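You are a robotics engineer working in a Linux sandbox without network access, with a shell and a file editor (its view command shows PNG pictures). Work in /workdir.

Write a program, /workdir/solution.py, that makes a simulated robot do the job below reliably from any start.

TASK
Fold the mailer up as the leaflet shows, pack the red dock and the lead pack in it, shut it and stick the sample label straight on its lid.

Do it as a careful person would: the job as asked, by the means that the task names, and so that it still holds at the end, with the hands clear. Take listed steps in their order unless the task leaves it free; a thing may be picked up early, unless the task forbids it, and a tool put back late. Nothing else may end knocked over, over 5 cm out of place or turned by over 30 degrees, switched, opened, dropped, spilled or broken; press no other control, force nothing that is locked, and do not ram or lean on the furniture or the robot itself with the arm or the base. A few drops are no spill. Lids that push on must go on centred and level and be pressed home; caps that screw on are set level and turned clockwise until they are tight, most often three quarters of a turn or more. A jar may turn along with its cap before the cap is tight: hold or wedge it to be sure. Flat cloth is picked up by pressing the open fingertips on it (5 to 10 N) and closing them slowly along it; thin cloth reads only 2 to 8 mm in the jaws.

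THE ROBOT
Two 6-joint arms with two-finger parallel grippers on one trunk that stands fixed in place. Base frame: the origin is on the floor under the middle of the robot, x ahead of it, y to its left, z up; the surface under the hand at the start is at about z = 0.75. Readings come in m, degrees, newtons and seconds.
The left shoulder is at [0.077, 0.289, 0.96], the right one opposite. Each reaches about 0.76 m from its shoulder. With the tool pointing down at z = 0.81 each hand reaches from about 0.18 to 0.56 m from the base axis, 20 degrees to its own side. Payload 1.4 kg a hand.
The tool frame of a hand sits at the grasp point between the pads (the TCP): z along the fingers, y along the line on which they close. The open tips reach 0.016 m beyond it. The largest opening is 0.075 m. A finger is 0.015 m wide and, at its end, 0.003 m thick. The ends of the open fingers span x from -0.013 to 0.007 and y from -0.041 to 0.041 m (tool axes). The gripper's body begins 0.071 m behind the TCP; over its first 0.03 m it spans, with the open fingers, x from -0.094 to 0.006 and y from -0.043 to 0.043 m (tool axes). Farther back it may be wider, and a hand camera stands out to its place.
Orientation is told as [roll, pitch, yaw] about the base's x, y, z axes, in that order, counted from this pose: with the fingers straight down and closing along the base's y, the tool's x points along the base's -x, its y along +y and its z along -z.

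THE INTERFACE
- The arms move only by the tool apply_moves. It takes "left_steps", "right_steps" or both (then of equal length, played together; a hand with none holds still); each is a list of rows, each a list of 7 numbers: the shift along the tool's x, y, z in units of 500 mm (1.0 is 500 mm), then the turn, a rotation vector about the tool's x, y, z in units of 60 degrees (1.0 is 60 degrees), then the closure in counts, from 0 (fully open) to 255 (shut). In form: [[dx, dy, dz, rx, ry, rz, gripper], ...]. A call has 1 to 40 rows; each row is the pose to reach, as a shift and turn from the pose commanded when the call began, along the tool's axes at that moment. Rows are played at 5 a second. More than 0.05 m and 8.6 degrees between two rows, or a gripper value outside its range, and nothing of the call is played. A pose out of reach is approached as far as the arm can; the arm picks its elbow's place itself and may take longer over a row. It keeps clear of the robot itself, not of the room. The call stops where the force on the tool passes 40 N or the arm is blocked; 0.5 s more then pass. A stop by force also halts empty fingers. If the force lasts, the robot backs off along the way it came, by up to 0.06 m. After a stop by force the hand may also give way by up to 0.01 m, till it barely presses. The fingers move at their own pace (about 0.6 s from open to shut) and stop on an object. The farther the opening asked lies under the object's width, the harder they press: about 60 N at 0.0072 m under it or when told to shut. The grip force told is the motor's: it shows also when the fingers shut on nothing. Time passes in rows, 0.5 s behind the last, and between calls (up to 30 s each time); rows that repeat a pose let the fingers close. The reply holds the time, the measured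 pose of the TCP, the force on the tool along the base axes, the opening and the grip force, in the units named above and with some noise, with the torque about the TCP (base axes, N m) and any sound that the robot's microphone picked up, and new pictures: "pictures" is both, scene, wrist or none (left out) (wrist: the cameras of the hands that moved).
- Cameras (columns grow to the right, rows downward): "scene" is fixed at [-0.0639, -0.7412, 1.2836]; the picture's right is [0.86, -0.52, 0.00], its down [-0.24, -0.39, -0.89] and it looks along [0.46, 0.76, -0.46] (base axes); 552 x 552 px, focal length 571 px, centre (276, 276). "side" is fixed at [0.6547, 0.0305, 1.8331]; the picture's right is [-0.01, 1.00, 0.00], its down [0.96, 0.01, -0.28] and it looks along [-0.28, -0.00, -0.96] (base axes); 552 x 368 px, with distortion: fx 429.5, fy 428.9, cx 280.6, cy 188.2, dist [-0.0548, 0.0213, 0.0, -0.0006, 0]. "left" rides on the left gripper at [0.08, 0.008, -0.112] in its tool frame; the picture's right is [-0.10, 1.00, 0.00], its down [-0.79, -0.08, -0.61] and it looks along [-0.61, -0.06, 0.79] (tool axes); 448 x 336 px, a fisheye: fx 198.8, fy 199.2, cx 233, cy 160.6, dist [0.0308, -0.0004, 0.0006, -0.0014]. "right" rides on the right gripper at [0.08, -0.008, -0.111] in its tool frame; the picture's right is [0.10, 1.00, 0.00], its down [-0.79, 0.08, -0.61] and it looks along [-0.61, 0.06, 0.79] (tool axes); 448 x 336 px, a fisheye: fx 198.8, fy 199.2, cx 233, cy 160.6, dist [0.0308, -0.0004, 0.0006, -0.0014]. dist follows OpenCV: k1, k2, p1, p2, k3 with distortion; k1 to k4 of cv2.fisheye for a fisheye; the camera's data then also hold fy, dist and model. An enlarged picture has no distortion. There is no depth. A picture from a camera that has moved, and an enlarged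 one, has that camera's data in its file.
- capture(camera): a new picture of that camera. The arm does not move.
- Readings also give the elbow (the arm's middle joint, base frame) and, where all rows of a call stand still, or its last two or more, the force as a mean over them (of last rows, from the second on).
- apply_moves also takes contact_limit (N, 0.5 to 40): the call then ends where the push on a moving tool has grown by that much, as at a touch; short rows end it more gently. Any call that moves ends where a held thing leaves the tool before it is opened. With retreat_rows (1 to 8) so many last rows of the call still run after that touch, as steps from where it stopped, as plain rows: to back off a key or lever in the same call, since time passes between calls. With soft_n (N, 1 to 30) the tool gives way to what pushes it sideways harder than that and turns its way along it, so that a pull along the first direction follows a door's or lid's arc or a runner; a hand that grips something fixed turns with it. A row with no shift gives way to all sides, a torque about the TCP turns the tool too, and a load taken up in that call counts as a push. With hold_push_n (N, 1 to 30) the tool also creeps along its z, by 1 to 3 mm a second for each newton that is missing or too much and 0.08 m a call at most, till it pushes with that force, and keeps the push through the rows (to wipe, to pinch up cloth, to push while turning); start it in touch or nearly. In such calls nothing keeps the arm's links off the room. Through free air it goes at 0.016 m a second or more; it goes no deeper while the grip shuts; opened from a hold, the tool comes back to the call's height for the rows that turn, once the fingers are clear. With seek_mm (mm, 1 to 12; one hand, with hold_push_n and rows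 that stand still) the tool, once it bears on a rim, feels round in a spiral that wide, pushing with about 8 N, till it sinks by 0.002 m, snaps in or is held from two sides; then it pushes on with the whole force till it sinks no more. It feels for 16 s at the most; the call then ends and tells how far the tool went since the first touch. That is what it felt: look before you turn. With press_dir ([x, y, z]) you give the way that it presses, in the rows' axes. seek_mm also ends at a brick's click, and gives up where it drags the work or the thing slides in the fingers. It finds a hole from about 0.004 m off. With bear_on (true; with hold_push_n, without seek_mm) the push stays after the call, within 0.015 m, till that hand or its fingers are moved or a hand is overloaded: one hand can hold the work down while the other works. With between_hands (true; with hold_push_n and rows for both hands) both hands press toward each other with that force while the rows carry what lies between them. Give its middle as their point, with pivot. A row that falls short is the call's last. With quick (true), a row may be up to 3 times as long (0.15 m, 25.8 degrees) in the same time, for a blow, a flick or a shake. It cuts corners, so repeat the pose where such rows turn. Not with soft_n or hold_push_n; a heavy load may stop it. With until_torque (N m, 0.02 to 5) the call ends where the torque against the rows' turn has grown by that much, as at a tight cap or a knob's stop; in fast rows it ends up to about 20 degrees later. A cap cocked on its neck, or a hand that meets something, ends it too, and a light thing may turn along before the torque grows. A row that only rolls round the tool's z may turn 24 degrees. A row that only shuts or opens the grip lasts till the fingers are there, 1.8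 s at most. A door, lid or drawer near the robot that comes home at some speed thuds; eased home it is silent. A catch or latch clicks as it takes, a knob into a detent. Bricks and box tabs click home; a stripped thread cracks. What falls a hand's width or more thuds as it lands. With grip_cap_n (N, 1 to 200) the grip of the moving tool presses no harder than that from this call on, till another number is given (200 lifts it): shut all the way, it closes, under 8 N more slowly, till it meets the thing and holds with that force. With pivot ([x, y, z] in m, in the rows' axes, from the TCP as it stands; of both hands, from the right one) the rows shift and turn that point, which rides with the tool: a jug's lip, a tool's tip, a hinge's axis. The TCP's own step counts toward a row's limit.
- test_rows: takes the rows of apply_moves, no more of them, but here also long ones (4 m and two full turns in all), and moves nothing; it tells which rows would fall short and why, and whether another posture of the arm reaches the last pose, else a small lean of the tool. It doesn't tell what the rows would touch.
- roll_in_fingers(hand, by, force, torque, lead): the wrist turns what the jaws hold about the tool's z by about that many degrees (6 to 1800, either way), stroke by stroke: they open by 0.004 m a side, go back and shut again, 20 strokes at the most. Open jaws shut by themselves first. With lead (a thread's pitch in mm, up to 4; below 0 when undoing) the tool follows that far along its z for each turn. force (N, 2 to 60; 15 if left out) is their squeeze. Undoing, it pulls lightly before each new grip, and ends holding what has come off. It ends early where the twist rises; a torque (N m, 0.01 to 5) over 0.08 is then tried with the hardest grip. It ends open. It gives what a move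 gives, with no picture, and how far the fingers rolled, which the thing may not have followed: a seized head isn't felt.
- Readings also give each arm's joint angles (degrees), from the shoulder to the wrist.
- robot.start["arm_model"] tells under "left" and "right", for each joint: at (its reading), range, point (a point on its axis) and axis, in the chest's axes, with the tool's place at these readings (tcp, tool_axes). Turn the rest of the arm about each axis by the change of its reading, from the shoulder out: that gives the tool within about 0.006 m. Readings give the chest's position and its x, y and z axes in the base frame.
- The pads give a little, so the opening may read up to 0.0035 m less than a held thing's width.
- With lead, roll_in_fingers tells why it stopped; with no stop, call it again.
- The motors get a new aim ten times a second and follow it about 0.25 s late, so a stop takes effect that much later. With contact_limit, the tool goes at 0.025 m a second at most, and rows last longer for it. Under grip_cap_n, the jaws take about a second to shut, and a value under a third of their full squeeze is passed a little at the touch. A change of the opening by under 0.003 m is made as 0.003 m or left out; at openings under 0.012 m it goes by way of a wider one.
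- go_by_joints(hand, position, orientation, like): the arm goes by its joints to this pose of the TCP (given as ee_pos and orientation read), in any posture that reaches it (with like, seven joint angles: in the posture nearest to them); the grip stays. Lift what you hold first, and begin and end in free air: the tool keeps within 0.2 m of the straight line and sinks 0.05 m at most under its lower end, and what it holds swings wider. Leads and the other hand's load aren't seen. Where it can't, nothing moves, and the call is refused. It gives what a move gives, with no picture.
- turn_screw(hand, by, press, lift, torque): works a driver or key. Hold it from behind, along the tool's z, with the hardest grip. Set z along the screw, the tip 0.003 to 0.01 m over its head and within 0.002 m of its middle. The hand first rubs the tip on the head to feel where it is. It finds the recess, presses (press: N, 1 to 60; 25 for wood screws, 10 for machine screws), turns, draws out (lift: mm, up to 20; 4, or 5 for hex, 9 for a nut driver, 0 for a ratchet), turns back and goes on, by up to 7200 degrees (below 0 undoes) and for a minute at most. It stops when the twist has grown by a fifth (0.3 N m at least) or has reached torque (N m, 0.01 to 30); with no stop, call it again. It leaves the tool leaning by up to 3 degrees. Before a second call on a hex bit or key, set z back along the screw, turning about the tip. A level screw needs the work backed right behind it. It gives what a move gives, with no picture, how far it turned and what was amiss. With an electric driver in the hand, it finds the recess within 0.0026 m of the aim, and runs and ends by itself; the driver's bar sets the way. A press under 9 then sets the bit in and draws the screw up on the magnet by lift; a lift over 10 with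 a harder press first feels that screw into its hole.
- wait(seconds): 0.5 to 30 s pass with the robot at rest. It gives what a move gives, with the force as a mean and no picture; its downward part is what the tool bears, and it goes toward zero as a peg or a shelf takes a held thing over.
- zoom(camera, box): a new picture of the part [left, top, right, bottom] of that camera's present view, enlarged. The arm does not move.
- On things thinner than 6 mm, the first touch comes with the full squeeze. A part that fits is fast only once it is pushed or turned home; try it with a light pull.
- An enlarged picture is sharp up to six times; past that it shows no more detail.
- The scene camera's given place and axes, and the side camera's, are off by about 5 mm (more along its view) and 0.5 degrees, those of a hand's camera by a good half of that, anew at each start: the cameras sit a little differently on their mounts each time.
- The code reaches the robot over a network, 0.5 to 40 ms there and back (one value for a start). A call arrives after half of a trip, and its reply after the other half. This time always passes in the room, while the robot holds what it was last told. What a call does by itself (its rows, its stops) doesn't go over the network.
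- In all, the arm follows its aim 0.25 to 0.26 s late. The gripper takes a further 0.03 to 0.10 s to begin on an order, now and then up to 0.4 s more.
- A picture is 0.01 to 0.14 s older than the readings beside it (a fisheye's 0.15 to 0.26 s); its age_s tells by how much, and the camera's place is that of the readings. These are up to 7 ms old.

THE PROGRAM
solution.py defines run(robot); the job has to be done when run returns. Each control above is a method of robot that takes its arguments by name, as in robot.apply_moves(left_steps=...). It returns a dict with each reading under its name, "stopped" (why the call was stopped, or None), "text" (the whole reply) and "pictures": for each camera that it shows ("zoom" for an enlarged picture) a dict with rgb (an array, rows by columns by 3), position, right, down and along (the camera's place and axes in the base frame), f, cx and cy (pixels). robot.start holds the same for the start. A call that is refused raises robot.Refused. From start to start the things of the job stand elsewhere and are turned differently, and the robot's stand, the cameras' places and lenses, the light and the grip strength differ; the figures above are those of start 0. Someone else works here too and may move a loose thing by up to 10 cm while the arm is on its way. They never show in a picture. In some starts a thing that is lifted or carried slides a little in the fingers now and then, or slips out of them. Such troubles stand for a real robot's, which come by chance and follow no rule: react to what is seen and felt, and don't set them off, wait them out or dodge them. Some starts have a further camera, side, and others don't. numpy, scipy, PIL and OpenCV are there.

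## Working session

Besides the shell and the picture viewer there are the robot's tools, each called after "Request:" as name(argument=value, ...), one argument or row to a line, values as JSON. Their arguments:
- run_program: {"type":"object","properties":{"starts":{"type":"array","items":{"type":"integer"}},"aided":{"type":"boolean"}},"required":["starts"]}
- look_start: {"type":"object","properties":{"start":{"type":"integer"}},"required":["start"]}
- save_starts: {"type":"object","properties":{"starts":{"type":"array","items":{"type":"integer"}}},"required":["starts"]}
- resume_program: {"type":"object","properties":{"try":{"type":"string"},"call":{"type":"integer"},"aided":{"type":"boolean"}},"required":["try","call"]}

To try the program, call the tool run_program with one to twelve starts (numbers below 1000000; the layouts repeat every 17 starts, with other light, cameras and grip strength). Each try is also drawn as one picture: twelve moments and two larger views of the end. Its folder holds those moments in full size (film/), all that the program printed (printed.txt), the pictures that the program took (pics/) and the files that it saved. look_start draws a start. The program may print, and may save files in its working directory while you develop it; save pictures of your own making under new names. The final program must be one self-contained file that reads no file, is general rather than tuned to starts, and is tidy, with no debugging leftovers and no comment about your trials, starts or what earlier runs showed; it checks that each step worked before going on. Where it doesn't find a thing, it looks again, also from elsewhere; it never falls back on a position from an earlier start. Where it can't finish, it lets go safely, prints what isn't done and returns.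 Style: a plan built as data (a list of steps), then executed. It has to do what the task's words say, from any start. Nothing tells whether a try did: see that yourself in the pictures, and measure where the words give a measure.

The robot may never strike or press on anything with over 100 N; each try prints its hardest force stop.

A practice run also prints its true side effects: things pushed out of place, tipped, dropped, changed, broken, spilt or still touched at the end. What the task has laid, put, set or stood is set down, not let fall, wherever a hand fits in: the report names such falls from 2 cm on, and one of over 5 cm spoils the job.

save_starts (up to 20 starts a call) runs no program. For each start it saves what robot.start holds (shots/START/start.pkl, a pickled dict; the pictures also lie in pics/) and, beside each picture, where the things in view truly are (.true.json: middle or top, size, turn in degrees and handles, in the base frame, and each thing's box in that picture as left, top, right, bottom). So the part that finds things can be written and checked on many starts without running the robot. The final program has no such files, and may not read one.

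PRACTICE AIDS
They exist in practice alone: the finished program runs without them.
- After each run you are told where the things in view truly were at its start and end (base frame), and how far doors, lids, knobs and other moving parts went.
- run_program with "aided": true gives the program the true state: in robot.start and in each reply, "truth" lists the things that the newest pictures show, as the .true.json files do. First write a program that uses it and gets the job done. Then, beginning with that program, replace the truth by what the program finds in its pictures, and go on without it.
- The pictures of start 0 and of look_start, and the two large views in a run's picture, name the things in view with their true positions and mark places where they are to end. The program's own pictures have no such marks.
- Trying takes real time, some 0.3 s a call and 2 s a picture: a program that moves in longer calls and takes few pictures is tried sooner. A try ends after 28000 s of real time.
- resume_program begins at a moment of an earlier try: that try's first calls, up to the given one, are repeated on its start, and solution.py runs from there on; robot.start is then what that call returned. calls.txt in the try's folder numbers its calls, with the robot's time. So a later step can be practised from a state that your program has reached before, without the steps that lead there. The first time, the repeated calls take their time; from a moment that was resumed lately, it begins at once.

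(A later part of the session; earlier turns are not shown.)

```bash
cd /workdir && cat src/h_stroke.py src/f_rig.py
```

```text
# ---------------------------------------------------------------- strokes
PAD, TIPS = mm(5.5, 0, 0), mm(5.5, 2.5, 0)       # half the size of a pad's end and of the shut fingertips


def key(point, axes, opening=SHUT, push=NO_PUSH, folds=None, finger=0, half=TIPS, toward=-EZ, against=None, share=0.0,
        back=0.0, moved=np.eye(4), step=0.008, ways=(), feel=()):
    """One moment of a stroke: the hand, turned like axes, has its fingertips at point.

    finger (1 or -1) means the inner end of one finger instead. Of a patch of that half size, the corner is meant that
    leads toward; against is a panel's slab that the fingers must stay behind. share blends the stroke's first and
    last free turn, back draws the hand back along its fingers, and moved then carries the whole pose along.
    step is how far a row goes on the way there; ways are the directions in which the work holds the hand back,
    and feel those in which a touch tells where the work truly is."""
    return dict(point=np.array(point, float), axes=axes, opening=opening, push=wrench(push), folds=folds or {},
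                finger=finger, half=half, toward=toward, against=against, share=share, back=back, moved=moved, step=step,
                ways=np.reshape(ways, (-1, 3)), feel=np.reshape(feel, (-1, 3)))


def overlap(k, R, p):
    """How far the fingers reach through the panel that they push."""
    balls = np.concatenate([(FINGER + [0, k['opening'] / 2, 0, 0]) * [1, s, 1, 1] for s in (1, -1) if s * k['finger'] >= 0])
    centres = apply(pose(R, p), balls[:, :3])
    beside = np.maximum((centres @ k['against'][:8, :3].T + k['against'][:8, 3]).max(-1) - 0.003, 0)
    return np.maximum(((centres - k['point']) @ k['toward'] + balls[:, 3] - 0.001 - 3 * beside).max(-1), 0)


class Stroke:
    """A hand's way, told in the frame of the work, with some freedom in how the hand is turned.

    It comes through free air, meets the work, works and leaves: four lists of keys.
    freedom holds rotation vectors (degrees) for its beginning and its end; slide holds shifts of the whole way."""

    def __init__(self, arm, frame, parts, freedom, touching, slide=(), reach=0.03):
        self.arm, self.frame, self.keys, self.touching, self.reach = arm, frame, sum(parts, []), touching, reach
        self.meets, self.works, self.leaves, _ = np.cumsum([len(part) for part in parts])
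        self.freedom = [np.radians(np.reshape(f, (-1, 3))) for f in freedom]
        self.slide = np.reshape(slide, (-1, 3))
        self.size = sum(map(len, self.freedom)) + len(self.slide)
        self.x, self.price = np.zeros(self.size), np.full(self.size, 0.03)
        self.openings = np.array([k['opening'] for k in self.keys])

    @property
    def pushes(self):
        return np.array([k['push'] for k in self.keys]) @ np.kron(np.eye(2), self.frame[:3, :3].T)

    def poses(self, X=None):
        if X is None:
            return self.poses(self.x[None])[:, 0]
        first, change, slide = np.split(2 * np.tanh(X / 2), np.cumsum([len(f) for f in self.freedom]), 1)
        first, poses = rv(first @ self.freedom[0]), []
        for k in self.keys:
            R = (rv(k['share'] * change @ self.freedom[1]) @ first if k['share'] else first) @ k['axes']
            corner = k['finger'] * k['opening'] / 2 * EY + k['half'] * np.tanh(8 * k['toward'] @ R)
            p = k['point'] + slide @ self.slide - turned(R, corner)
            if k['against'] is not None:
                p = p - overlap(k, R, p)[:, None] * k['toward']
            poses.append(self.frame @ k['moved'] @ pose(R, p - k['back'] * R[..., 2]))
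        return np.array(poses)

    def play(self, rig, first, last=None):
        part = slice(first, last)
        if self.keys[part]:
            steps = np.array([k['step'] for k in self.keys[part]])
            rig.move(self.arm, self.poses()[part], self.openings[part], self.pushes[part], steps, 5.0)

    def come(self, rig):
        rig.travel(self.arm, self.poses()[0], self.openings[0])
        self.arm.at_work = True
        self.play(rig, 1, self.meets)

    def sight(self, rig):
        """Corrects the way by what the hand's own camera sees of the mailer."""
        rig.calm(self.arm)
        self.frame = inv(hand_error(rig, self.arm)) @ self.frame
        self.play(rig, self.meets - 1, self.meets)
        rig.settle(self.arm, 0.0025, 2)

    def meet(self, rig):
        arm = self.arm
        for n in range(self.meets, self.works):
            self.play(rig, n, n + 1)
            feel = self.keys[n]['feel'] @ self.frame[:3, :3].T
            for _ in range(3 * len(feel)):
                rig.flush()
                short = np.clip(feel @ (arm.pose - arm.goal)[:3, 3], -0.005, 0.005)
                self.frame = shift(short @ feel) @ self.frame
                log('    feel', (short * 1e3).round(1))  # DEV
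                if short.min() > -0.001 or len(feel) > 1:
                    break
                self.play(rig, n, n + 1)

    def begin(self, rig):
        if self.tight > 0.9:
            why(self, rig.room)  # DEV
            raise NoRoom('there is no room for the %s hand' % self.arm.hand)
        self.come(rig)
        self.sight(rig)
        self.meet(rig)

    def work(self, rig):
        """Plays key by key, pushing on harder where the hand is held back. False if the hand lost its way."""
        arm, poses, extra = self.arm, self.poses(), np.zeros(3)
        for n in range(self.works, self.leaves):
            k = self.keys[n]
            ways = k['ways'] @ self.frame[:3, :3].T
            extra = ways @ extra @ ways
            for _ in range(3 if n == self.leaves - 1 else 1):
                rig.move(arm, poses[n], k['opening'], self.pushes[n] + wrench(extra), k['step'], 5.0)
                rig.flush()
                miss = (arm.goal - arm.pose)[:3, 3]
                log('    ', n, '@%d' % rig.robot.n, (miss @ self.frame[:3, :3] * 1e3).round(), (ways @ extra).round(1), ang(rig, *k['folds']), [round(a) for a in k['folds'].values() if np.ndim(a) == 0], ang(rig, *WATCH), 'w', round(arm.width * 1e3), round(k['opening'] * 1e3))  # DEV
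                snap(rig)  # DEV
                if norm(miss) > 0.025:
                    return False
                leads = give(arm.hand, arm.aim, ways)
                extra = np.clip(ways @ extra + 0.8 * np.linalg.solve(leads * STIFFNESS @ leads.T, ways @ miss), -5, 5) @ ways
                if norm(ways @ miss) < 0.003:
                    break
        return True

    def leave(self, rig):
        if self.arm.at_work:
            self.play(rig, self.leaves)
        self.arm.at_work = False

    def bodies(self):
        return self.arm.bodies(self.poses(), self.openings, self.pushes)

    def tightness(self, X, room, others=None, weight=1.0, moves=None):
        """How tight the way is at each key: 0 with room to spare, 1 at a touch or a joint's stop."""
        arm, tight = self.arm, []
        for n, (k, T, push) in enumerate(zip(self.keys, self.poses(X), self.pushes)):
            q = ik(arm.hand, T if moves is None else moves @ T)
            balls, led = arm_balls(arm.hand, q, k['opening']), q - arm.offset + give(arm.hand, q, push)
            touching = self.touching if self.meets <= n < len(self.keys) - 1 else ()
            parts = [room.crowding(balls, k['folds'], touching, self.reach, moves), strain(q - arm.offset), strain(led)]
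            if k['against'] is None:
                parts.append(1 - T[:, :3, 2] @ (self.frame @ k['moved'])[:3, :3] @ k['toward'] / 0.15)
            if others is not None:
                parts.append(weight * others.crowding(balls))
                if push.any():
                    parts.append(weight * others.crowding(arm_balls(arm.hand, led, k['opening'])))
            tight.append(np.max(parts, 0))
        return np.array(tight)

    def choose(self, room, others=None, weight=1.0, spread=1.0):
        """Picks the free turns that leave the most room; others is the other arm's sweep."""
        def cost(X):
            tight = self.tightness(X, room, others, weight) ** 2
            return tight.max(0) + 0.3 * tight.mean(0) + X ** 2 @ self.price
        self.cost, self.x = search(cost, self.size, self.x, count=40, rounds=5, spread=spread)
        self.tight = self.tightness(self.x[None], room, others).max()
        return self


def best_of(strokes, room, others=None):
    return min((s.choose(room, others) for s in strokes), key=lambda s: s.cost)


def plan_pair(room, strokes, holds):
    """The best stroke of one hand together with a hold of the other."""
    pairs, strokes = [], sorted((s.choose(room) for s in strokes), key=lambda s: s.cost)
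    for attempt in range(4):
        for stroke in map(copy.copy, strokes):
            if pairs and stroke.cost > pairs[0][0] - 0.05:
                break
            hold = holds(stroke)
            if attempt % 2:
                stroke.choose(room, Sweep(hold.choose(room).bodies()), 0.2)
            for weight in (0.3, 1.0):
                hold.choose(room, Sweep(stroke.bodies()), weight, 0.8)
                stroke.choose(room, Sweep(hold.bodies()), weight, 0.7)
                if hold.tight < 0.3:
                    break
            hold.tight = hold.tightness(hold.x[None], room, Sweep(stroke.bodies())).max()
            pairs = sorted(pairs + [(stroke.cost + hold.cost, stroke, hold)], key=lambda pair: pair[0])
        _, stroke, hold = pairs[0]
        if not 0.5 + 0.1 * attempt < max(stroke.tight, hold.tight) < 2.5 - 0.5 * attempt:
            break
    log('   plan', stroke.arm.hand, attempt, round(stroke.tight, 2), stroke.x.round(1), round(hold.tight, 2), hold.x.round(1))  # DEV
    return stroke, hold


# ---------------------------------------------------------------- motion
NO_PUSH = np.zeros(3)
LEANS = rot(unit(RANDOM.standard_normal((1500, 3))), np.linspace(0, 45, 1500))


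class Arm:
    """One arm: its readings, its command, and how its true pose differs from what is read."""

    def __init__(self, hand, reading):
        self.hand, self.s = hand, SIDE[hand]
        self.offset, self.lean, self.mount = np.zeros(6), np.zeros(6), np.eye(4)
        self.opening, self.sent_opening, self.at_work, self.load = OPEN, OPEN, False, None
        self.update(reading)
        self.relax()

    def update(self, reading):
        h = self.hand
        self.told = pose(tool_axes(*reading[h + '_orientation']), reading[h + '_ee_pos']) @ TIP
        self.q = ik(h, self.told)
        self.width = reading[h + '_gripper_width']
        self.force = np.array(reading[h + '_contact_force'], float)

    def relax(self):
        """The command has become the measured pose."""
        self.command, self.aim, self.push, self.queue = self.q.copy(), self.q.copy(), NO_PUSH, np.zeros((0, 7))

    def error(self, q, lean=0.0):
        return self.offset + SAG * gravity_load(self.hand, q) - BACKLASH * lean

    def true_pose(self, q, lean=0.0):
        return fk(self.hand, q + self.error(q, lean))

    @property
    def pose(self):
        return self.true_pose(self.q, self.lean)

    @property
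    def goal(self):
        return self.true_pose(self.aim)

    def solve(self, T):
        """Joint readings at which the hand truly is at T."""
        q = ik(self.hand, T)
        return q - self.error(q)

    def within_reach(self, T, margin=8):
        """T, leaned about the fingertips no more than the arm needs, or None."""
        leaned = pose(LEANS @ T[:3, :3], T[:3, 3])
        fine = joint_margin(self.solve(leaned)) > margin
        return leaned[fine.argmax()] if fine.any() else None

    def bodies(self, T=None, opening=None, push=None):
        """The arm's balls where it truly is and where its command lies."""
        T, opening, push = (self.goal, self.opening, self.push) if T is None else (T, opening, push)
        q = self.solve(T)
        return arm_balls(self.hand, np.stack([ik(self.hand, T), q + give(self.hand, q, push)]), opening)

    def commands(self, q, openings, pushes):
        """The joint command for each step of a way: led by friction and by the push."""
        leans, last = [], self.aim if self.push.any() or len(self.queue) else self.q
        for step in q:
            self.lean = np.clip(self.lean + (step - last) / np.radians(0.2), -1, 1)
            leans.append(self.lean)
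            last = step
        self.aim, self.push, self.opening = q[-1], pushes[-1], openings[-1]
        return np.c_[q + (0.85 * FRICTION + BACKLASH) * np.array(leans) + give(self.hand, q, pushes), openings]

    def queued(self, count=0):
        """The last command sent and those that wait, the last one repeated till so many wait."""
        rows = np.r_[[[*self.command, self.sent_opening]], self.queue]
        return rows[np.minimum(np.arange(max(count + 1, len(rows))), len(rows) - 1)]

    def rows(self, count):
        """Takes so many commands off the queue, as rows."""
        commands, self.queue = self.queued(count)[1:count + 1], self.queue[count:]
        D = TIP @ inv(fk(self.hand, self.command)) @ fk(self.hand, commands[:, :6]) @ inv(TIP)
        self.command, self.sent_opening = commands[-1, :6], commands[-1, 6]
        closure = np.clip(255 * (1 - commands[:, 6] / OPEN), 0, 255)
        return np.c_[D[:, :3, 3] / 0.5, np.degrees(log_rot(D[:, :3, :3])) / 60, closure].tolist()


def resample(values, counts):
    """Each stretch between two rows of values cut into so many steps."""
    return np.concatenate([np.linspace(a, b, n + 1)[1:] for a, b, n in zip(values, values[1:], counts)])


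def steps_for(poses, step, turn):
    distance, angle = gap(poses[:-1], poses[1:])
    return np.ceil(np.maximum(np.maximum(distance / step, angle / turn), 1e-6)).astype(int)


class Rig:
    """Both arms, the cameras and the room."""

    def __init__(self, robot):
        self.robot, self.reply, self.room, self.clicks = robot, robot.start, Room(), 0
        self.arms = {hand: Arm(hand, robot.start) for hand in SIDE}
        self.left, self.right = self.arms.values()

    def other(self, arm):
        return self.right if arm is self.left else self.left

    def call(self, name, **arguments):
        reply = getattr(self.robot, name)(**arguments)
        if 'left_ee_pos' in reply:
            for line in reply['text'].split('\n'):  # DEV
                if line and not line.startswith(('t:', 'left_', 'right_', 'chest', 'left joints', 'right joints')):  # DEV
                    log('   !', self.robot.n, line[:170])  # DEV
            self.reply = reply
            self.clicks += len(re.findall('heard:.*click', reply['text']))
            for arm in self.arms.values():
                arm.update(reply)
        return reply

    def enqueue(self, arm, commands):
        """Queues joint commands in rows that are short enough, as early as the other arm's queue leaves room for them."""
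        other, commands = self.other(arm), np.r_[arm.queued()[-1:], commands]
        commands = resample(commands, steps_for(fk(arm.hand, commands[:, :6]) @ inv(TIP), 0.046, 8.2))
        start, theirs = len(arm.queue), other.queue[len(arm.queue):]
        if len(theirs):
            mine, theirs = arm_balls(arm.hand, commands[:, :6], commands[:, 6]), arm_balls(other.hand, theirs[:, :6], theirs[:, 6])
            apart = np.array([(norm(theirs[:, :, None] - balls) - RADII[:, None] - RADII).min((1, 2)) for balls in mine])
            row, their_row = np.nonzero(apart < np.minimum(0.03, apart[:, -1:] - 0.003))
            start += min(max(their_row - row + 3, default=0), len(theirs))
        arm.queue = np.r_[arm.queued(start)[1:], commands]

    def flush(self, **options):
        """Plays all that is queued. Card that gives way between the fingers ends a call and drops both commands, but not the move."""
        while count := min(40, max(len(arm.queue) for arm in self.arms.values())):
            queues = {arm: arm.queued() for arm in self.arms.values()}
            reply = self.call('apply_moves', **{arm.hand + '_steps': arm.rows(count) for arm in queues if len(arm.queue)}, **options)
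            if gave_way := re.search(r'row (\d+).*left the tool', reply['stopped'] or ''):
                for arm in queues:
                    arm.command, arm.queue = arm.q.copy(), arm.queue[:0]
                for arm, queue in queues.items():
                    self.enqueue(arm, queue[min(int(gave_way[1]), len(queue) - 1):])
            elif reply['stopped'] or 'out of reach' in reply['text']:
                self.relax()
                raise Trouble('a move fell short: %s' % (reply['stopped'] or 'out of reach'))

    def relax(self):
        """Sends each hand to where it is, so that its command is known again."""
        for hand, arm in self.arms.items():
            with contextlib.suppress(self.robot.Refused):
                self.call('go_by_joints', hand=hand, position=list(self.reply[hand + '_ee_pos']), orientation=list(self.reply[hand + '_orientation']))
            arm.relax()

    def wait(self, seconds):
        self.flush()
        self.call('wait', seconds=seconds)

    def move(self, arm, poses, opening=None, push=NO_PUSH, step=0.028, turn=5.0):
        """Queues straight lines through the poses, leaning a little at the end of its reach."""
        poses = np.r_[[arm.goal], np.reshape(poses, (-1, 4, 4))]
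        for k in np.nonzero(joint_margin(arm.solve(poses)) < 1.5)[0]:
            if k and (leaned := arm.within_reach(poses[k], 2.5)) is not None and gap(leaned, poses[k])[1] < 8:
                poses[k] = leaned
        extras = np.zeros((len(poses), 7))
        extras[0], extras[1:, 0], extras[1:, 1:] = [arm.opening, *wrench(arm.push)], arm.opening if opening is None else opening, wrench(push)
        change = np.diff(extras, axis=0)
        counts = np.maximum(steps_for(poses, step, turn), np.ceil(np.maximum(norm(change[:, 1:4] / [2.5, 2.5, 5.5]), abs(change[:, 0]) / 0.014))).astype(int)
        q = arm.solve(np.concatenate([blend(A, B, np.arange(1, n + 1) / n) for A, B, n in zip(poses, poses[1:], counts)]))
        if joint_margin(q).min() < 1:
            raise Trouble('the %s hand cannot reach %s' % (arm.hand, np.round(poses[-1, :3, 3], 2)))
        extras = resample(extras, counts)
        self.enqueue(arm, arm.commands(q, extras[:, 0], extras[:, 1:]))

    def travel(self, arm, T, opening=None, touching=()):
        """Queues a curve through free air to T that keeps the arm clear."""
        opening = arm.opening if opening is None else opening
        first, last, others = arm.aim, arm.solve(T), Sweep(self.other(arm).bodies())
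        if joint_margin(last) < 1:
            raise Trouble('the %s hand cannot reach %s' % (arm.hand, np.round(T[:3, 3], 2)))
        scale = np.radians([12, 12, 15, 15, 15, 20])

        def curve(X, t):
            t = t[:, None]
            return first + (last - first) * t + 3 * t * (1 - t) * scale * ((1 - t) * X[:, None, :6] + t * X[:, None, 6:])

        def opening_at(t):
            return arm.opening + (opening - arm.opening) * np.clip(3 * t - 1, 0, 1)

        def tightness(X):
            t = (1 - np.cos(np.linspace(0, np.pi, 22))) / 2
            q = curve(X, t)
            balls = arm_balls(arm.hand, q + arm.error((first + last) / 2), opening_at(t))
            balls = balls.reshape(-1, *balls.shape[2:])
            tight = np.maximum(self.room.crowding(balls, touching=touching), others.crowding(balls)).reshape(len(X), -1)
            tips = balls[:, 0].reshape(len(X), -1, 3)
            away = np.minimum(norm(tips - tips[:, :1]), norm(tips - tips[:, -1:]))
            loose = self.room.crowding(balls - np.clip(0.3 * away, 0, 0.02).reshape(-1, 1, 1) * EZ, touching=touching).reshape(len(X), -1)
            return np.maximum(np.maximum(tight, 0.6 * np.minimum(loose, 1.5)), strain(q))

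        def cost(X):
            tight = tightness(X)
            return (tight ** 2).max(1) + (tight ** 2).mean(1) + 0.01 * (X ** 2).sum(1)
        x = np.zeros(12)
        straight = tightness(x[None])[0]
        if straight.max() > max(0.3, straight[0], straight[-1]) + 0.05:
            x = search(cost, 12, count=24, rounds=6)[1]
            if tightness(x[None]).max() > max(0.92, straight[0] + 0.1):
                raise Trouble('no way for the %s hand to %s' % (arm.hand, np.round(T[:3, 3], 2)))
        t = np.linspace(0, 1, 41)
        distance, angle = gap(*(lambda P: (P[:-1], P[1:]))(fk(arm.hand, curve(x[None], t)[0])))
        length = np.r_[0, np.cumsum(np.maximum(distance / 0.038, angle / 7.0) + 1e-6)]
        n = int(np.ceil(length[-1])) + 1
        even = np.arange(1, n + 1) / n
        t = np.interp(length[-1] * (even - 0.1 * np.sin(2 * np.pi * even) / np.pi), length, t)
        self.enqueue(arm, arm.commands(curve(x[None], t)[0], opening_at(t), np.zeros((n, 3))))

    def free_pose(self, arm, T, others=None):
        """The pose nearest to T in which the arm has room, or None."""
        T = arm.within_reach(T)
        if T is None:
            return None
        others = others or Sweep(self.other(arm).bodies())

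        def poses(X):
            return shift(0.02 * X[..., :3]) @ T @ pose(rv(0.2 * X[..., 3:]), np.zeros(3))

        def tightness(X):
            q = ik(arm.hand, poses(X))
            balls = arm_balls(arm.hand, q, OPEN)
            return np.max([strain(q - arm.offset), self.room.crowding(balls), others.crowding(balls)], 0)
        if tightness(np.zeros((1, 6))) < 0.4:
            return T
        x = search(lambda X: 30 * tightness(X) ** 2 + (X ** 2).sum(1), 6, count=30, rounds=5)[1]
        return poses(x) if tightness(x[None]) < 0.6 else None

    def rise(self, arm, height=0.05):
        """Draws the hand back along its fingers and upward."""
        T = arm.goal
        T = shift(height * unit(EZ - T[:3, 2])) @ T
        leaned = arm.within_reach(T, 3)
        self.move(arm, T if leaned is None else leaned, step=0.015)

    def clear_way(self, arm, bodies):
        """Sends the arm toward its home if it stands where the other one is to go."""
        sweep = Sweep(bodies)
        if sweep.crowding(arm.bodies()).max() > 0:
            T = self.free_pose(arm, home_pose(arm), sweep)
            self.travel(arm, home_pose(arm) if T is None else T)

    def grip(self, arm, opening, **options):
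        self.move(arm, [arm.goal] * 3, opening, arm.push)
        self.flush(**options)

    def calm(self, arm):
        """Queues a rest that is long enough for a sharp picture."""
        self.move(arm, [arm.goal] * 3)

    def settle(self, arm, tolerance=0.0012, tries=3):
        """Nudges each joint until the hand is where it was sent."""
        self.flush()
        for _ in range(tries):
            if gap(arm.pose, arm.goal)[0] < tolerance:
                break
            miss = arm.aim + BACKLASH * arm.lean - arm.q
            onward = miss * arm.lean > 0
            back = ~onward & (np.abs(miss) > np.radians([0.3, 0.15, 0.17, 0.3, 0.4, 0.6]))
            arm.lean = np.where(back, np.sign(miss), arm.lean)
            lead = arm.command + miss * (onward | back) + back * (1.5 * FRICTION + 2 * BACKLASH) * arm.lean
            self.enqueue(arm, [[*lead, arm.opening]])
            self.flush()

    def hand_view(self, arm, box=None):
        """A picture from a hand at rest, placed by the arm's true pose."""
        self.flush()
        if box is None:
            view = View(self.call('capture', camera=arm.hand)['pictures'][arm.hand])
        else:
            view = View(self.call('zoom', camera=arm.hand, box=list(box))['pictures']['zoom'])
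        view.T = arm.pose @ arm.mount @ inv(arm.told) @ view.told
        return view
```

```bash
cd /workdir && cat src/j_lid.py src/k_pack.py src/l_label.py
```

```text
# ---------------------------------------------------------------- the lid
def bend_tuck(rig, peak=138):
    """The tuck's own spring keeps the box down. Afterwards the lid is left steep enough for shutting."""
    room = rig.room
    moments = [({'tuck': a, 'lid': min(room.folds['lid'], -0.52 * a)}, np.interp(a, [0, 25, 140], [0, 1.2, 2.4]), -EZ)
               for a in np.linspace(room.folds['tuck'], peak, 7)[1:]]
    ending = [{'tuck': 116, 'lid': -52}, {'tuck': 98, 'lid': -34}, {'tuck': 82, 'lid': -17}, {'tuck': 80, 'lid': -34}]
    perform_alone(rig, [stroke for arm in rig.arms.values() for stroke in
                        pinching(arm, room, 'tuck', mm(247, arm.s * 46, 0.8), -arm.s * EY, moments, -15 * arm.s, ending)], dwell=12)


def bend_wing(rig, side, peak=86):
    room, s, wing = rig.room, SIDE[side], 'wing ' + side
    first = max(room.folds[wing], 18)
    moments = [({wing: a}, 0, panel_pose(room, 'lid')[:3, 2]) for a in np.linspace(first, peak, 4)[1:]]
    strokes = pinching(rig.arms[side], room, wing, mm(170, s * 106, 0.8), -s * EY, moments, -15 * s, None, {wing: first}, 0.056)
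    perform(rig, strokes, holding(rig, (0, 20), (10, 15), 16), dwell=3)


def crease_wing(rig, side, peak=165):
    """One fingertip pushes the wing over while the other finger passes behind the lid and backs it."""
    room, s, arm, wing, strokes = rig.room, SIDE[side], rig.arms[side], 'wing ' + side, []
    rest, lid = room.folds[wing], panel_pose(room, 'lid')
    corner = apply(lid, mm(170, s * (WING_Y + 1), 0))
    for camera in (EX, -EX):
        axes = lid[:3, :3] @ rot(s * EX, 20) @ pointing(rot(EZ, -15 * s) @ (-s * EY), camera)
        finger = np.sign(axes[:, 1] @ lid[:3, 2])

        def at(angle, r, slack, push=0.0, fold=None, **more):
            face = on_face(room, wing, mm(170, s * (WING_Y + r), 0), {wing: angle})
            span = finger * axes[:, 1] @ (face['point'] - corner)
            return key(axes=axes, opening=span + slack / 1000, push=-s * push * EY, folds={wing: fold or angle}, finger=finger, half=PAD, **face, **more)
        work = [at(a, r, slack, push, ways=EY) for a, r, slack, push in
                [(58, 42, 24, 1), (78, 41, 20, 1.8), (98, 40, 14, 2.4), (118, 38, 4, 2.6), (142, 37, 0, 2), (peak, 36, 0, 0.5)] if a > rest + 5]
        parts = ([at(min(rest - 12, 68), 42, 30, fold=rest, back=back) for back in (0.06, 0.015)], [], work,
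                 [at(125, 37, 4), at(75, 38, 16, fold=92), at(72, 38, 16, fold=92, back=0.04, step=0.014)])
        strokes.append(Stroke(arm, room.M, parts, ([12 * axes[:, 1]], ()), (wing, 'lid'), reach=0.07))
    perform(rig, strokes, holding(rig, (15, 10), (8, 15)), dwell=4)


def across_lid(camera, lean):
    """Axes of a hand that closes from front to back, and which of its fingers is the rear one."""
    axes = pointing(rot(-EY, lean) @ -EZ, camera)
    return axes, np.sign(axes[0, 1])


def steadying(rig):
    """The other hand's fingers lie across the side wall on its side during a stroke."""
    def hold(stroke):
        arm = rig.other(stroke.arm)
        return best_of([bearing(stroke, arm, mm(-30, arm.s * 70, 64), pointing([0.3, -0.85 * arm.s, -0.5], camera), 13, np.diag([7, 12, 12]))
                        for camera in (EX, -EX)], rig.room)
    return hold


def standing(arm, room, peak=36):
    """The hand comes under the lid from the side and pushes it over."""
    return pressing(arm, room, 'lid', lambda _: mm(190, arm.s * 40, 0), peak, 2.0,
                    lambda angle: pointing([0.15, -0.85 * arm.s, np.interp(angle, [-60, 10], [-0.4, -0.8])], -EX), freedom=0.3, beside=['wing ' + arm.hand])


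def stand_lid(rig):
    perform(rig, [standing(arm, rig.room) for arm in rig.arms.values()], steadying(rig), dwell=4)


SHUT_LID = dict.fromkeys(('lid', 'tuck', 'wing left', 'wing right'), 90.0)
# Shutting the lid: its angle, the tuck's, and how far the hand leans toward the robot.
SHUTTING = [(-8, 116, 0), (8, 116, 2), (24, 117, 9), (38, 119, 17), (50, 120, 23), (59, 118, 26)]


def shutting(arm, room, camera):
    """The open jaws ride on the lid's front corner: one fingertip keeps the tuck in, the other finger brings the lid down."""
    lid, tuck = room.folds['lid'], room.folds['tuck']

    def astride(a, t, lean, opening=None, **more):
        folds, (axes, rear) = {'lid': a, 'tuck': t}, across_lid(camera, lean)
        face, across = on_face(room, 'tuck', mm(TUCK_X + 36, arm.s * 20, 0), folds), rear * axes[:, 1]
        T = panel_pose(room, 'lid', folds)
        to_corner = apply(T, mm(TUCK_X, 0, 0)) - face['point']
        span = to_corner @ across if a < lean else to_corner @ T[:3, 2] / (across @ T[:3, 2])
        return key(axes=axes, opening=opening or min(span, OPEN), finger=-rear, half=PAD, **{'folds': folds, **face, **more})

    def on_lid(a, x, lean, opening, push, **more):
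        folds, (axes, rear) = {'lid': a, 'tuck': np.interp(a, [65, 90], [108, 90])}, across_lid(camera, lean)
        T = panel_pose(room, 'lid', folds)
        return key(apply(T, mm(x, arm.s * 20, 0)), axes, opening, -push * EZ, folds, rear, NO_PUSH, **more)
    first = np.interp(lid, *np.array(SHUTTING).T[::2])
    work = [astride(lid, 116, first, 0.055, ways=[EX, EZ])]
    work += [astride(a, t, lean, ways=[EX, EZ]) for a, t, lean in [(lid + 3, 116, first)] + SHUTTING if a > lid + 2]
    work += [on_lid(64, 175, 18, 0.058, 1, step=0.003), on_lid(72, 178, 14, OPEN, 1.5, step=0.004), on_lid(82, 182, 14, OPEN, 2)]
    work += [on_lid(90, 186, 14, OPEN, push, step=0.004) for push in (5, 12)]
    parts = ([astride(lid, tuck - 12, first, 0.055, back=back, folds={}) for back in (0.04, 0.008)], [], work,
             [on_lid(90, 186, 14, OPEN, 0), dict(on_lid(90, 186, 14, OPEN, 0, back=0.12, step=0.016), folds={'lid': 45, 'tuck': 88})])
    return Stroke(arm, room.M, parts, ([12 * EX], ()), ('lid', 'tuck', 'front'), [mm(0, 8, 0)], 0.06)


def shut_lid(rig):
    perform_alone(rig, [shutting(arm, rig.room, camera) for arm in rig.arms.values() for camera in (EY, -EY)], dwell=2)


# ---------------------------------------------------------------- packing
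# Where the fingertips take a thing, its width there, the force of the grip, and its seat in the mailer.
Load = namedtuple('Load', 'spot width force seat')
LOADS = {'pack': Load(mm(-10, 0, 10), 0.036, 14, mm(5, -24, 0)), 'dock': Load(mm(-11, 0, 25), 0.04, 25, mm(5, 26, 0))}
PACKING_LEAN = 26


def close_up(rig, arm, point, radius=0.07):
    """A hand's picture, whole and enlarged round a point."""
    rig.calm(arm)
    whole = rig.hand_view(arm)
    clues = [clues_of(rig, view) for view in (whole, rig.hand_view(arm, box_round(whole, point, radius)))]
    dump(rig, 'close', clues, truth=rig.reply.get('truth'))  # DEV
    return clues


def taking(arm, T, name, lean):
    load = LOADS[name]

    def at(height, slack, **more):
        return key(load.spot + height * EZ, rot(-EY, lean) @ DOWN, load.width + slack, half=NO_PUSH, **more)
    parts = ([at(0.075, 0.024)], [at(0.04, 0.024, step=0.012), at(0, 0.024)], [], [at(0.02, -0.01), at(0.085, -0.01, step=0.014)])
    return Stroke(arm, T, parts, ([6 * EX], ()), (name, 'tray', 'bench'), reach=0.045)


def take(rig, name):
    """The hand looks at the thing from right above it, and takes it across its short side, leaning as it must in the mailer if it can."""
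    room, load, T = rig.room, LOADS[name], located(rig, name)
    room.things.pop(name, None)
    for lean in (PACKING_LEAN, 12, -2, -16):
        if (stroke := best_of([taking(arm, T @ flat_pose(0, 0, turn, 0), name, lean) for arm in rig.arms.values() for turn in (0, 180)], room)).tight < 0.8:
            break
    else:
        forget(room, name)
        raise NoRoom('no hand gets at the ' + name)
    arm = stroke.arm
    log('   plan', arm.hand, lean, round(stroke.tight, 2), stroke.x.round(1))  # DEV
    rig.clear_way(rig.other(arm), stroke.bodies())
    stroke.come(rig)
    stroke.frame = found_again(room, close_up(rig, arm, apply(T, load.spot * EZ)), name, stroke.frame)
    stroke.meet(rig)
    rig.settle(arm, 0.0025, 1)
    rig.grip(arm, load.width - 0.01, grip_cap_n=load.force)
    arm.load = name, lean
    forget(room, name)
    stroke.leave(rig)
    check_load(rig, arm)


def check_load(rig, arm):
    rig.flush()
    name = arm.load[0]
    log('   load', round(arm.width * 1e3, 1), rig.reply[arm.hand + '_gripper_force'])  # DEV
    if arm.width < arm.opening + 0.002:
        arm.load = None
        rig.grip(arm, OPEN, grip_cap_n=200)
        raise Trouble('the %s is not in the hand' % name)


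def carrier(rig, name):
    return next((arm for arm in rig.arms.values() if arm.load and arm.load[0] == name), None)


def putting(arm, T, name, lean):
    """The thing comes in from the side, is set down and let go."""
    load = LOADS[name]

    def at(height, slack=-0.01, aside=0, **more):
        return key(load.spot + [0, aside, height], rot(-EY, lean) @ DOWN, load.width + slack, half=NO_PUSH, **more)
    parts = ([at(0.088, aside=0.12 * arm.s * (lean == PACKING_LEAN)), at(0.085, step=0.02)], [at(0.012, step=0.012)], [at(-0.004, step=0.004)],
             [at(-0.002, 0.009), at(-0.002, 0.009), at(0.085, 0.009, step=0.014)])
    return Stroke(arm, T, parts, ([1 * EX], ()), ('bench',))


def free_spot(room, arm):
    """A free place on the bench that a hand reaches at ease, turned away from its shoulder."""
    yaw, reach = (v.ravel() for v in np.meshgrid(np.arange(-60, 61, 5), np.arange(0.33, 0.46, 0.03)))
    T = flat_pose(*CHAIN[arm.hand][0][0, :2], yaw) @ shift(reach[:, None] * EX)
    slabs = np.array([BODY['trunk'], *room.things.values(), block(room.M @ shift(0.05 * EX), 0.24, 0.2, 0, 0.1)])
    free = np.minimum(room.free_bench(T[:, :3, 3]), slab_distances(slabs, T[:, :3, 3]).min(0))
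    return T[(np.minimum(free, 0.075) - abs(yaw) / 6000).argmax()]


def pack(rig, name):
    """A thing that had to be taken with another lean is first set down where it can be taken anew."""
    if not carrier(rig, name):
        take(rig, name)
    room, arm = rig.room, carrier(rig, name)
    direct = arm.load[1] == PACKING_LEAN
    stroke = putting(arm, room.M @ shift(LOADS[name].seat) if direct else free_spot(room, arm), *arm.load).choose(room)
    log('   plan', arm.hand, round(stroke.tight, 2), stroke.x.round(1))  # DEV
    rig.clear_way(rig.other(arm), stroke.bodies())
    stroke.come(rig)
    check_load(rig, arm)
    if direct:
        stroke.sight(rig)
    stroke.meet(rig)
    stroke.work(rig)
    arm.load = None
    stroke.leave(rig)
    note_thing(room, name, stroke.frame)
    rig.grip(arm, OPEN, grip_cap_n=200)


def look_down(rig, height):
    """Close pictures of the mailer from above, after a look at how it lies."""
    look(rig)
    arm = nearest_arm(rig, rig.room.M)
    arm = rig.other(arm) if arm.load else arm
    if not rig.other(arm).load and (T := rig.free_pose(arm, rig.room.M @ pose(DOWN, mm(20, 0, 190)))) is not None:
        rig.clear_way(rig.other(arm), arm.bodies(T, OPEN, NO_PUSH))
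        rig.travel(arm, T)
    return close_up(rig, arm, apply(rig.room.M, height * EZ), 0.065)


def look_inside(rig):
    """Notes what lies in its place in the mailer, clear of the wings and the tuck."""
    room, clues = rig.room, look_down(rig, 0.02)
    for name in LOADS:
        if not carrier(rig, name) and (T := find_thing(clues, name)) is not None:
            log('   inside', name, ((inv(room.M) @ T)[:2, 3] * 1e3).round(1), yaw_of(inv(room.M) @ T).round(1))  # DEV
            note_thing(room, name, T)
            room.packed.discard(name)
            if (abs(apply(inv(room.M) @ T, SHAPES[name]) - mm(7, 0, 0))[:, :2] < mm(46, 63)).all():
                room.packed.add(name)
                forget(room, name)


# ---------------------------------------------------------------- the label
LABEL, LABEL_SEAT, ON_FEEDER = tier(80, 60, 0)[[0, 1, 3, 2]], shift(mm(0, -20, 65.2)), shift(mm(0, 0, 75))
# A grasp of the label's end tells the camera's side, and how the fingers are turned on the label.
LABEL_GRASPS = [(camera, turn) for camera in (1, -1) for turn in (0, 15, -15, 30, -30)]


def fit_label(clues, T, spread):
    """The label's pose near T, from its outline in the pictures, or None. spread tells how far it may be shifted (mm) and turned."""
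    def placed(x):
        return T @ pose(rv(np.radians((x * spread)[3:])), (x * spread)[:3] / 1000)

    def misfit(x, view, rays):
        corners = apply(placed(x), LABEL) - view.T[:3, 3]
        sides, middle = unit(np.cross(corners, np.roll(corners, -1, 0))), corners.mean(0)
        return 1000 * norm(middle) * ((rays @ sides.T * -np.sign(sides @ middle)).max(1) + 0.5 / view.f[0])

    def fit(seen):
        x = np.zeros(6)
        for loss in ('soft_l1', 'cauchy'):
            x = least_squares(lambda x: np.concatenate([0.3 * x] + [misfit(x, *s) for s in seen]), x, loss=loss, f_scale=0.5, max_nfev=15).x
        return x
    seen = []
    for c in clues:
        expected, found = c.view.project(apply(T, LABEL)), [(0.55, None)]
        area = cv2.contourArea(np.float32(expected)) + 1
        for outline in (outline for mask in whites(c.view.smooth) for outline in outlines(mask & (c.maps[..., 2] > 0))):
            if 0.6 < cv2.contourArea(outline) / area < 1.5 and norm(outline.mean(0) - expected.mean(0)) ** 2 < area:
                sight = c.view, c.view.rays(outline[np.linspace(0, len(outline) - 1, 80).astype(int)]) @ c.view.T[:3, :3].T
                found.append((np.exp(-misfit(fit([sight]), *sight) ** 2).mean(), sight))
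        log('   label fits', np.round(sorted(f[0] for f in found), 2))  # DEV
        seen += filter(None, [max(found, key=lambda f: f[0])[1]])
    if seen: log('   label', (fit(seen) * spread).round(1))  # DEV
    return placed(fit(seen)) if seen else None


def label_key(grasp, slope, x, z, opening=SHUT, **more):
    """The lower fingertip at x and z from the middle of the label's near end."""
    camera, turn = grasp
    axes = rot(EY, slope) @ rot(EZ, turn) @ pointing(EX, camera * EY)
    return key(mm(x - 40, 0, z), axes, opening, finger=-np.sign(axes[2, 1]), half=NO_PUSH, **more)


def peeling(arm, T, grasp):
    """The lower finger gets under the label's free end and lifts it as the jaws shut; then the hand peels it off."""
    def at(*place, **more):
        return label_key(grasp, 40, *place, folds=SHUT_LID, **more)
    parts = ([at(-6, -4, 0.034, back=0.038)], [at(-6, -4, 0.034, back=-0.012), at(0, 0, 0.03, back=-0.012, step=0.003)],
             [at(0, 6, 0.02, back=-0.012, step=0.003), at(11, 3, 0.008, step=0.003), at(13, 6, step=0.002), at(13, 6)]
             + [at(13 + 0.3 * h, 6 + h, step=0.004) for h in (12, 25, 40, 55, 85)], [at(38, 98)])
    return Stroke(arm, T, parts, ([12 * EY], ()), ('label', 'feeder'), reach=0.05)


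def laying(arm, room, grasp):
    """The label's far end meets the lid first, and the hand swings down about it."""
    def at(angle, *opening, **more):
        x, _, z = rot(EY, angle) @ (-66.5 * EX)
        return label_key(grasp, 48, 80 + x, z, *opening, folds=SHUT_LID, **more)
    parts = ([at(62, moved=shift(0.025 * EZ))], [], [at(angle, step=0.004) for angle in (62, 48, 34, 20, 6)],
             [at(6, 0.012), at(6, 0.012), at(6, 0.012, moved=shift(mm(-18, 0, 1)), step=0.003), at(6, 0.012, moved=shift(mm(-30, 0, 35)))])
    return Stroke(arm, room.M @ LABEL_SEAT, parts, ([5 * EY], ()), ('lid',))


def label_ways(rig):
    """The ways to peel the label, each with the way to lay it and the grasp in both, the best first."""
    room, T = rig.room, located(rig, 'label') @ ON_FEEDER
    arm = nearest_arm(rig, T)
    ways = [(peeling(arm, T, grasp).choose(room), laying(arm, room, grasp).choose(room), grasp) for grasp in LABEL_GRASPS]
    return sorted(ways, key=lambda way: way[0].cost + way[1].cost + (way[2][1] / 90) ** 2)


def peel_label(rig):
    """The hand looks at the label from close by before it takes it."""
    room, (stroke, _, grasp) = rig.room, label_ways(rig)[0]
    arm = stroke.arm
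    if stroke.tight > 0.9:
        forget(room, 'label')
        raise NoRoom('no hand gets at the label')
    log('   plan', arm.hand, grasp, round(stroke.tight, 2), stroke.x.round(1))  # DEV
    rig.clear_way(rig.other(arm), stroke.bodies())
    stroke.come(rig)
    clues = close_up(rig, arm, stroke.frame[:3, 3])
    stroke.frame = fit_label(clues, found_again(room, clues, 'label', room.places['label']) @ ON_FEEDER, (6, 6, 5, 1, 1, 5))
    if stroke.frame is None:
        raise Trouble('the label cannot be made out')
    stroke.meet(rig)
    rig.settle(arm, 0.002, 2)
    arm.load = 'label', grasp
    forget(room, 'label')
    stroke.work(rig)
    stroke.leave(rig)


def stick_label(rig):
    room = rig.room
    if not carrier(rig, 'label'):
        peel_label(rig)
    arm = carrier(rig, 'label')
    stroke = laying(arm, room, arm.load[1]).choose(room)
    log('   plan', arm.hand, round(stroke.tight, 2), stroke.x.round(1))  # DEV
    rig.clear_way(rig.other(arm), stroke.bodies())
    stroke.begin(rig)
    stroke.work(rig)
    arm.load = None
    stroke.leave(rig)


def dabbing(arm, room):
    """The fingertips press the label down spot by spot, from its far end on."""
    axes, spots = at_ease(arm, room.M, np.zeros(3)), [apply(room.label, mm(x, y, 0)) for x in (30, 10, -10, -30) for y in (0, 20, -20)]
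    dabs = [key(spot + height * EZ, axes, push=-push * EZ, step=step)
            for spot in spots for height, push, step in ((0.009, 0, 0.01), (0, 1.5, 0.0016), (0, 4, 1), (0, 7, 1), (0, 7, 1), (0.009, 0, 0.004))]
    parts = [key(spots[0] + height * EZ, axes) for height in (0.06, 0.03)], dabs, [], [key(spots[-1] + 0.06 * EZ, axes, step=0.015)]
    return Stroke(arm, room.M, parts, (0.4 * ANY_WAY, ()), ('lid', 'tuck', 'front', 'back', 'wing left', 'wing right'))


def press_label(rig):
    perform_alone(rig, [dabbing(arm, rig.room) for arm in rig.arms.values()])
    rig.flush()
    rig.room.pressed = True


def look_at_label(rig):
    room = rig.room
    T = fit_label(look_down(rig, 0.065), room.M @ LABEL_SEAT, (15, 15, 2, 1, 3, 15))
    room.label = None if T is None else flat_pose(*(inv(room.M) @ T)[:2, 3], yaw_of(inv(room.M) @ T), LABEL_SEAT[2, 3])


def place_mailer(rig):
    """While its front wall is still a handle, the mailer goes where it leaves room round the things and where the label can be laid."""
    room, ways = copy.copy(rig.room), label_ways(rig)
    room.things = {**room.things, **{name: block(T, 0.17, 0.13, 0, 0.2) for name, T in room.places.items() if name != 'tray'}}
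    strokes = [lay for peel, lay, _ in ways if peel.cost < min(way[0].cost for way in ways) + 0.2]
    M, lowest, staying = best_place(room, strokes, min(stroke.tight for stroke in strokes))
    if lowest < staying - 2:
        carry(rig, M)
    else:
        rig.room.placed = True
```

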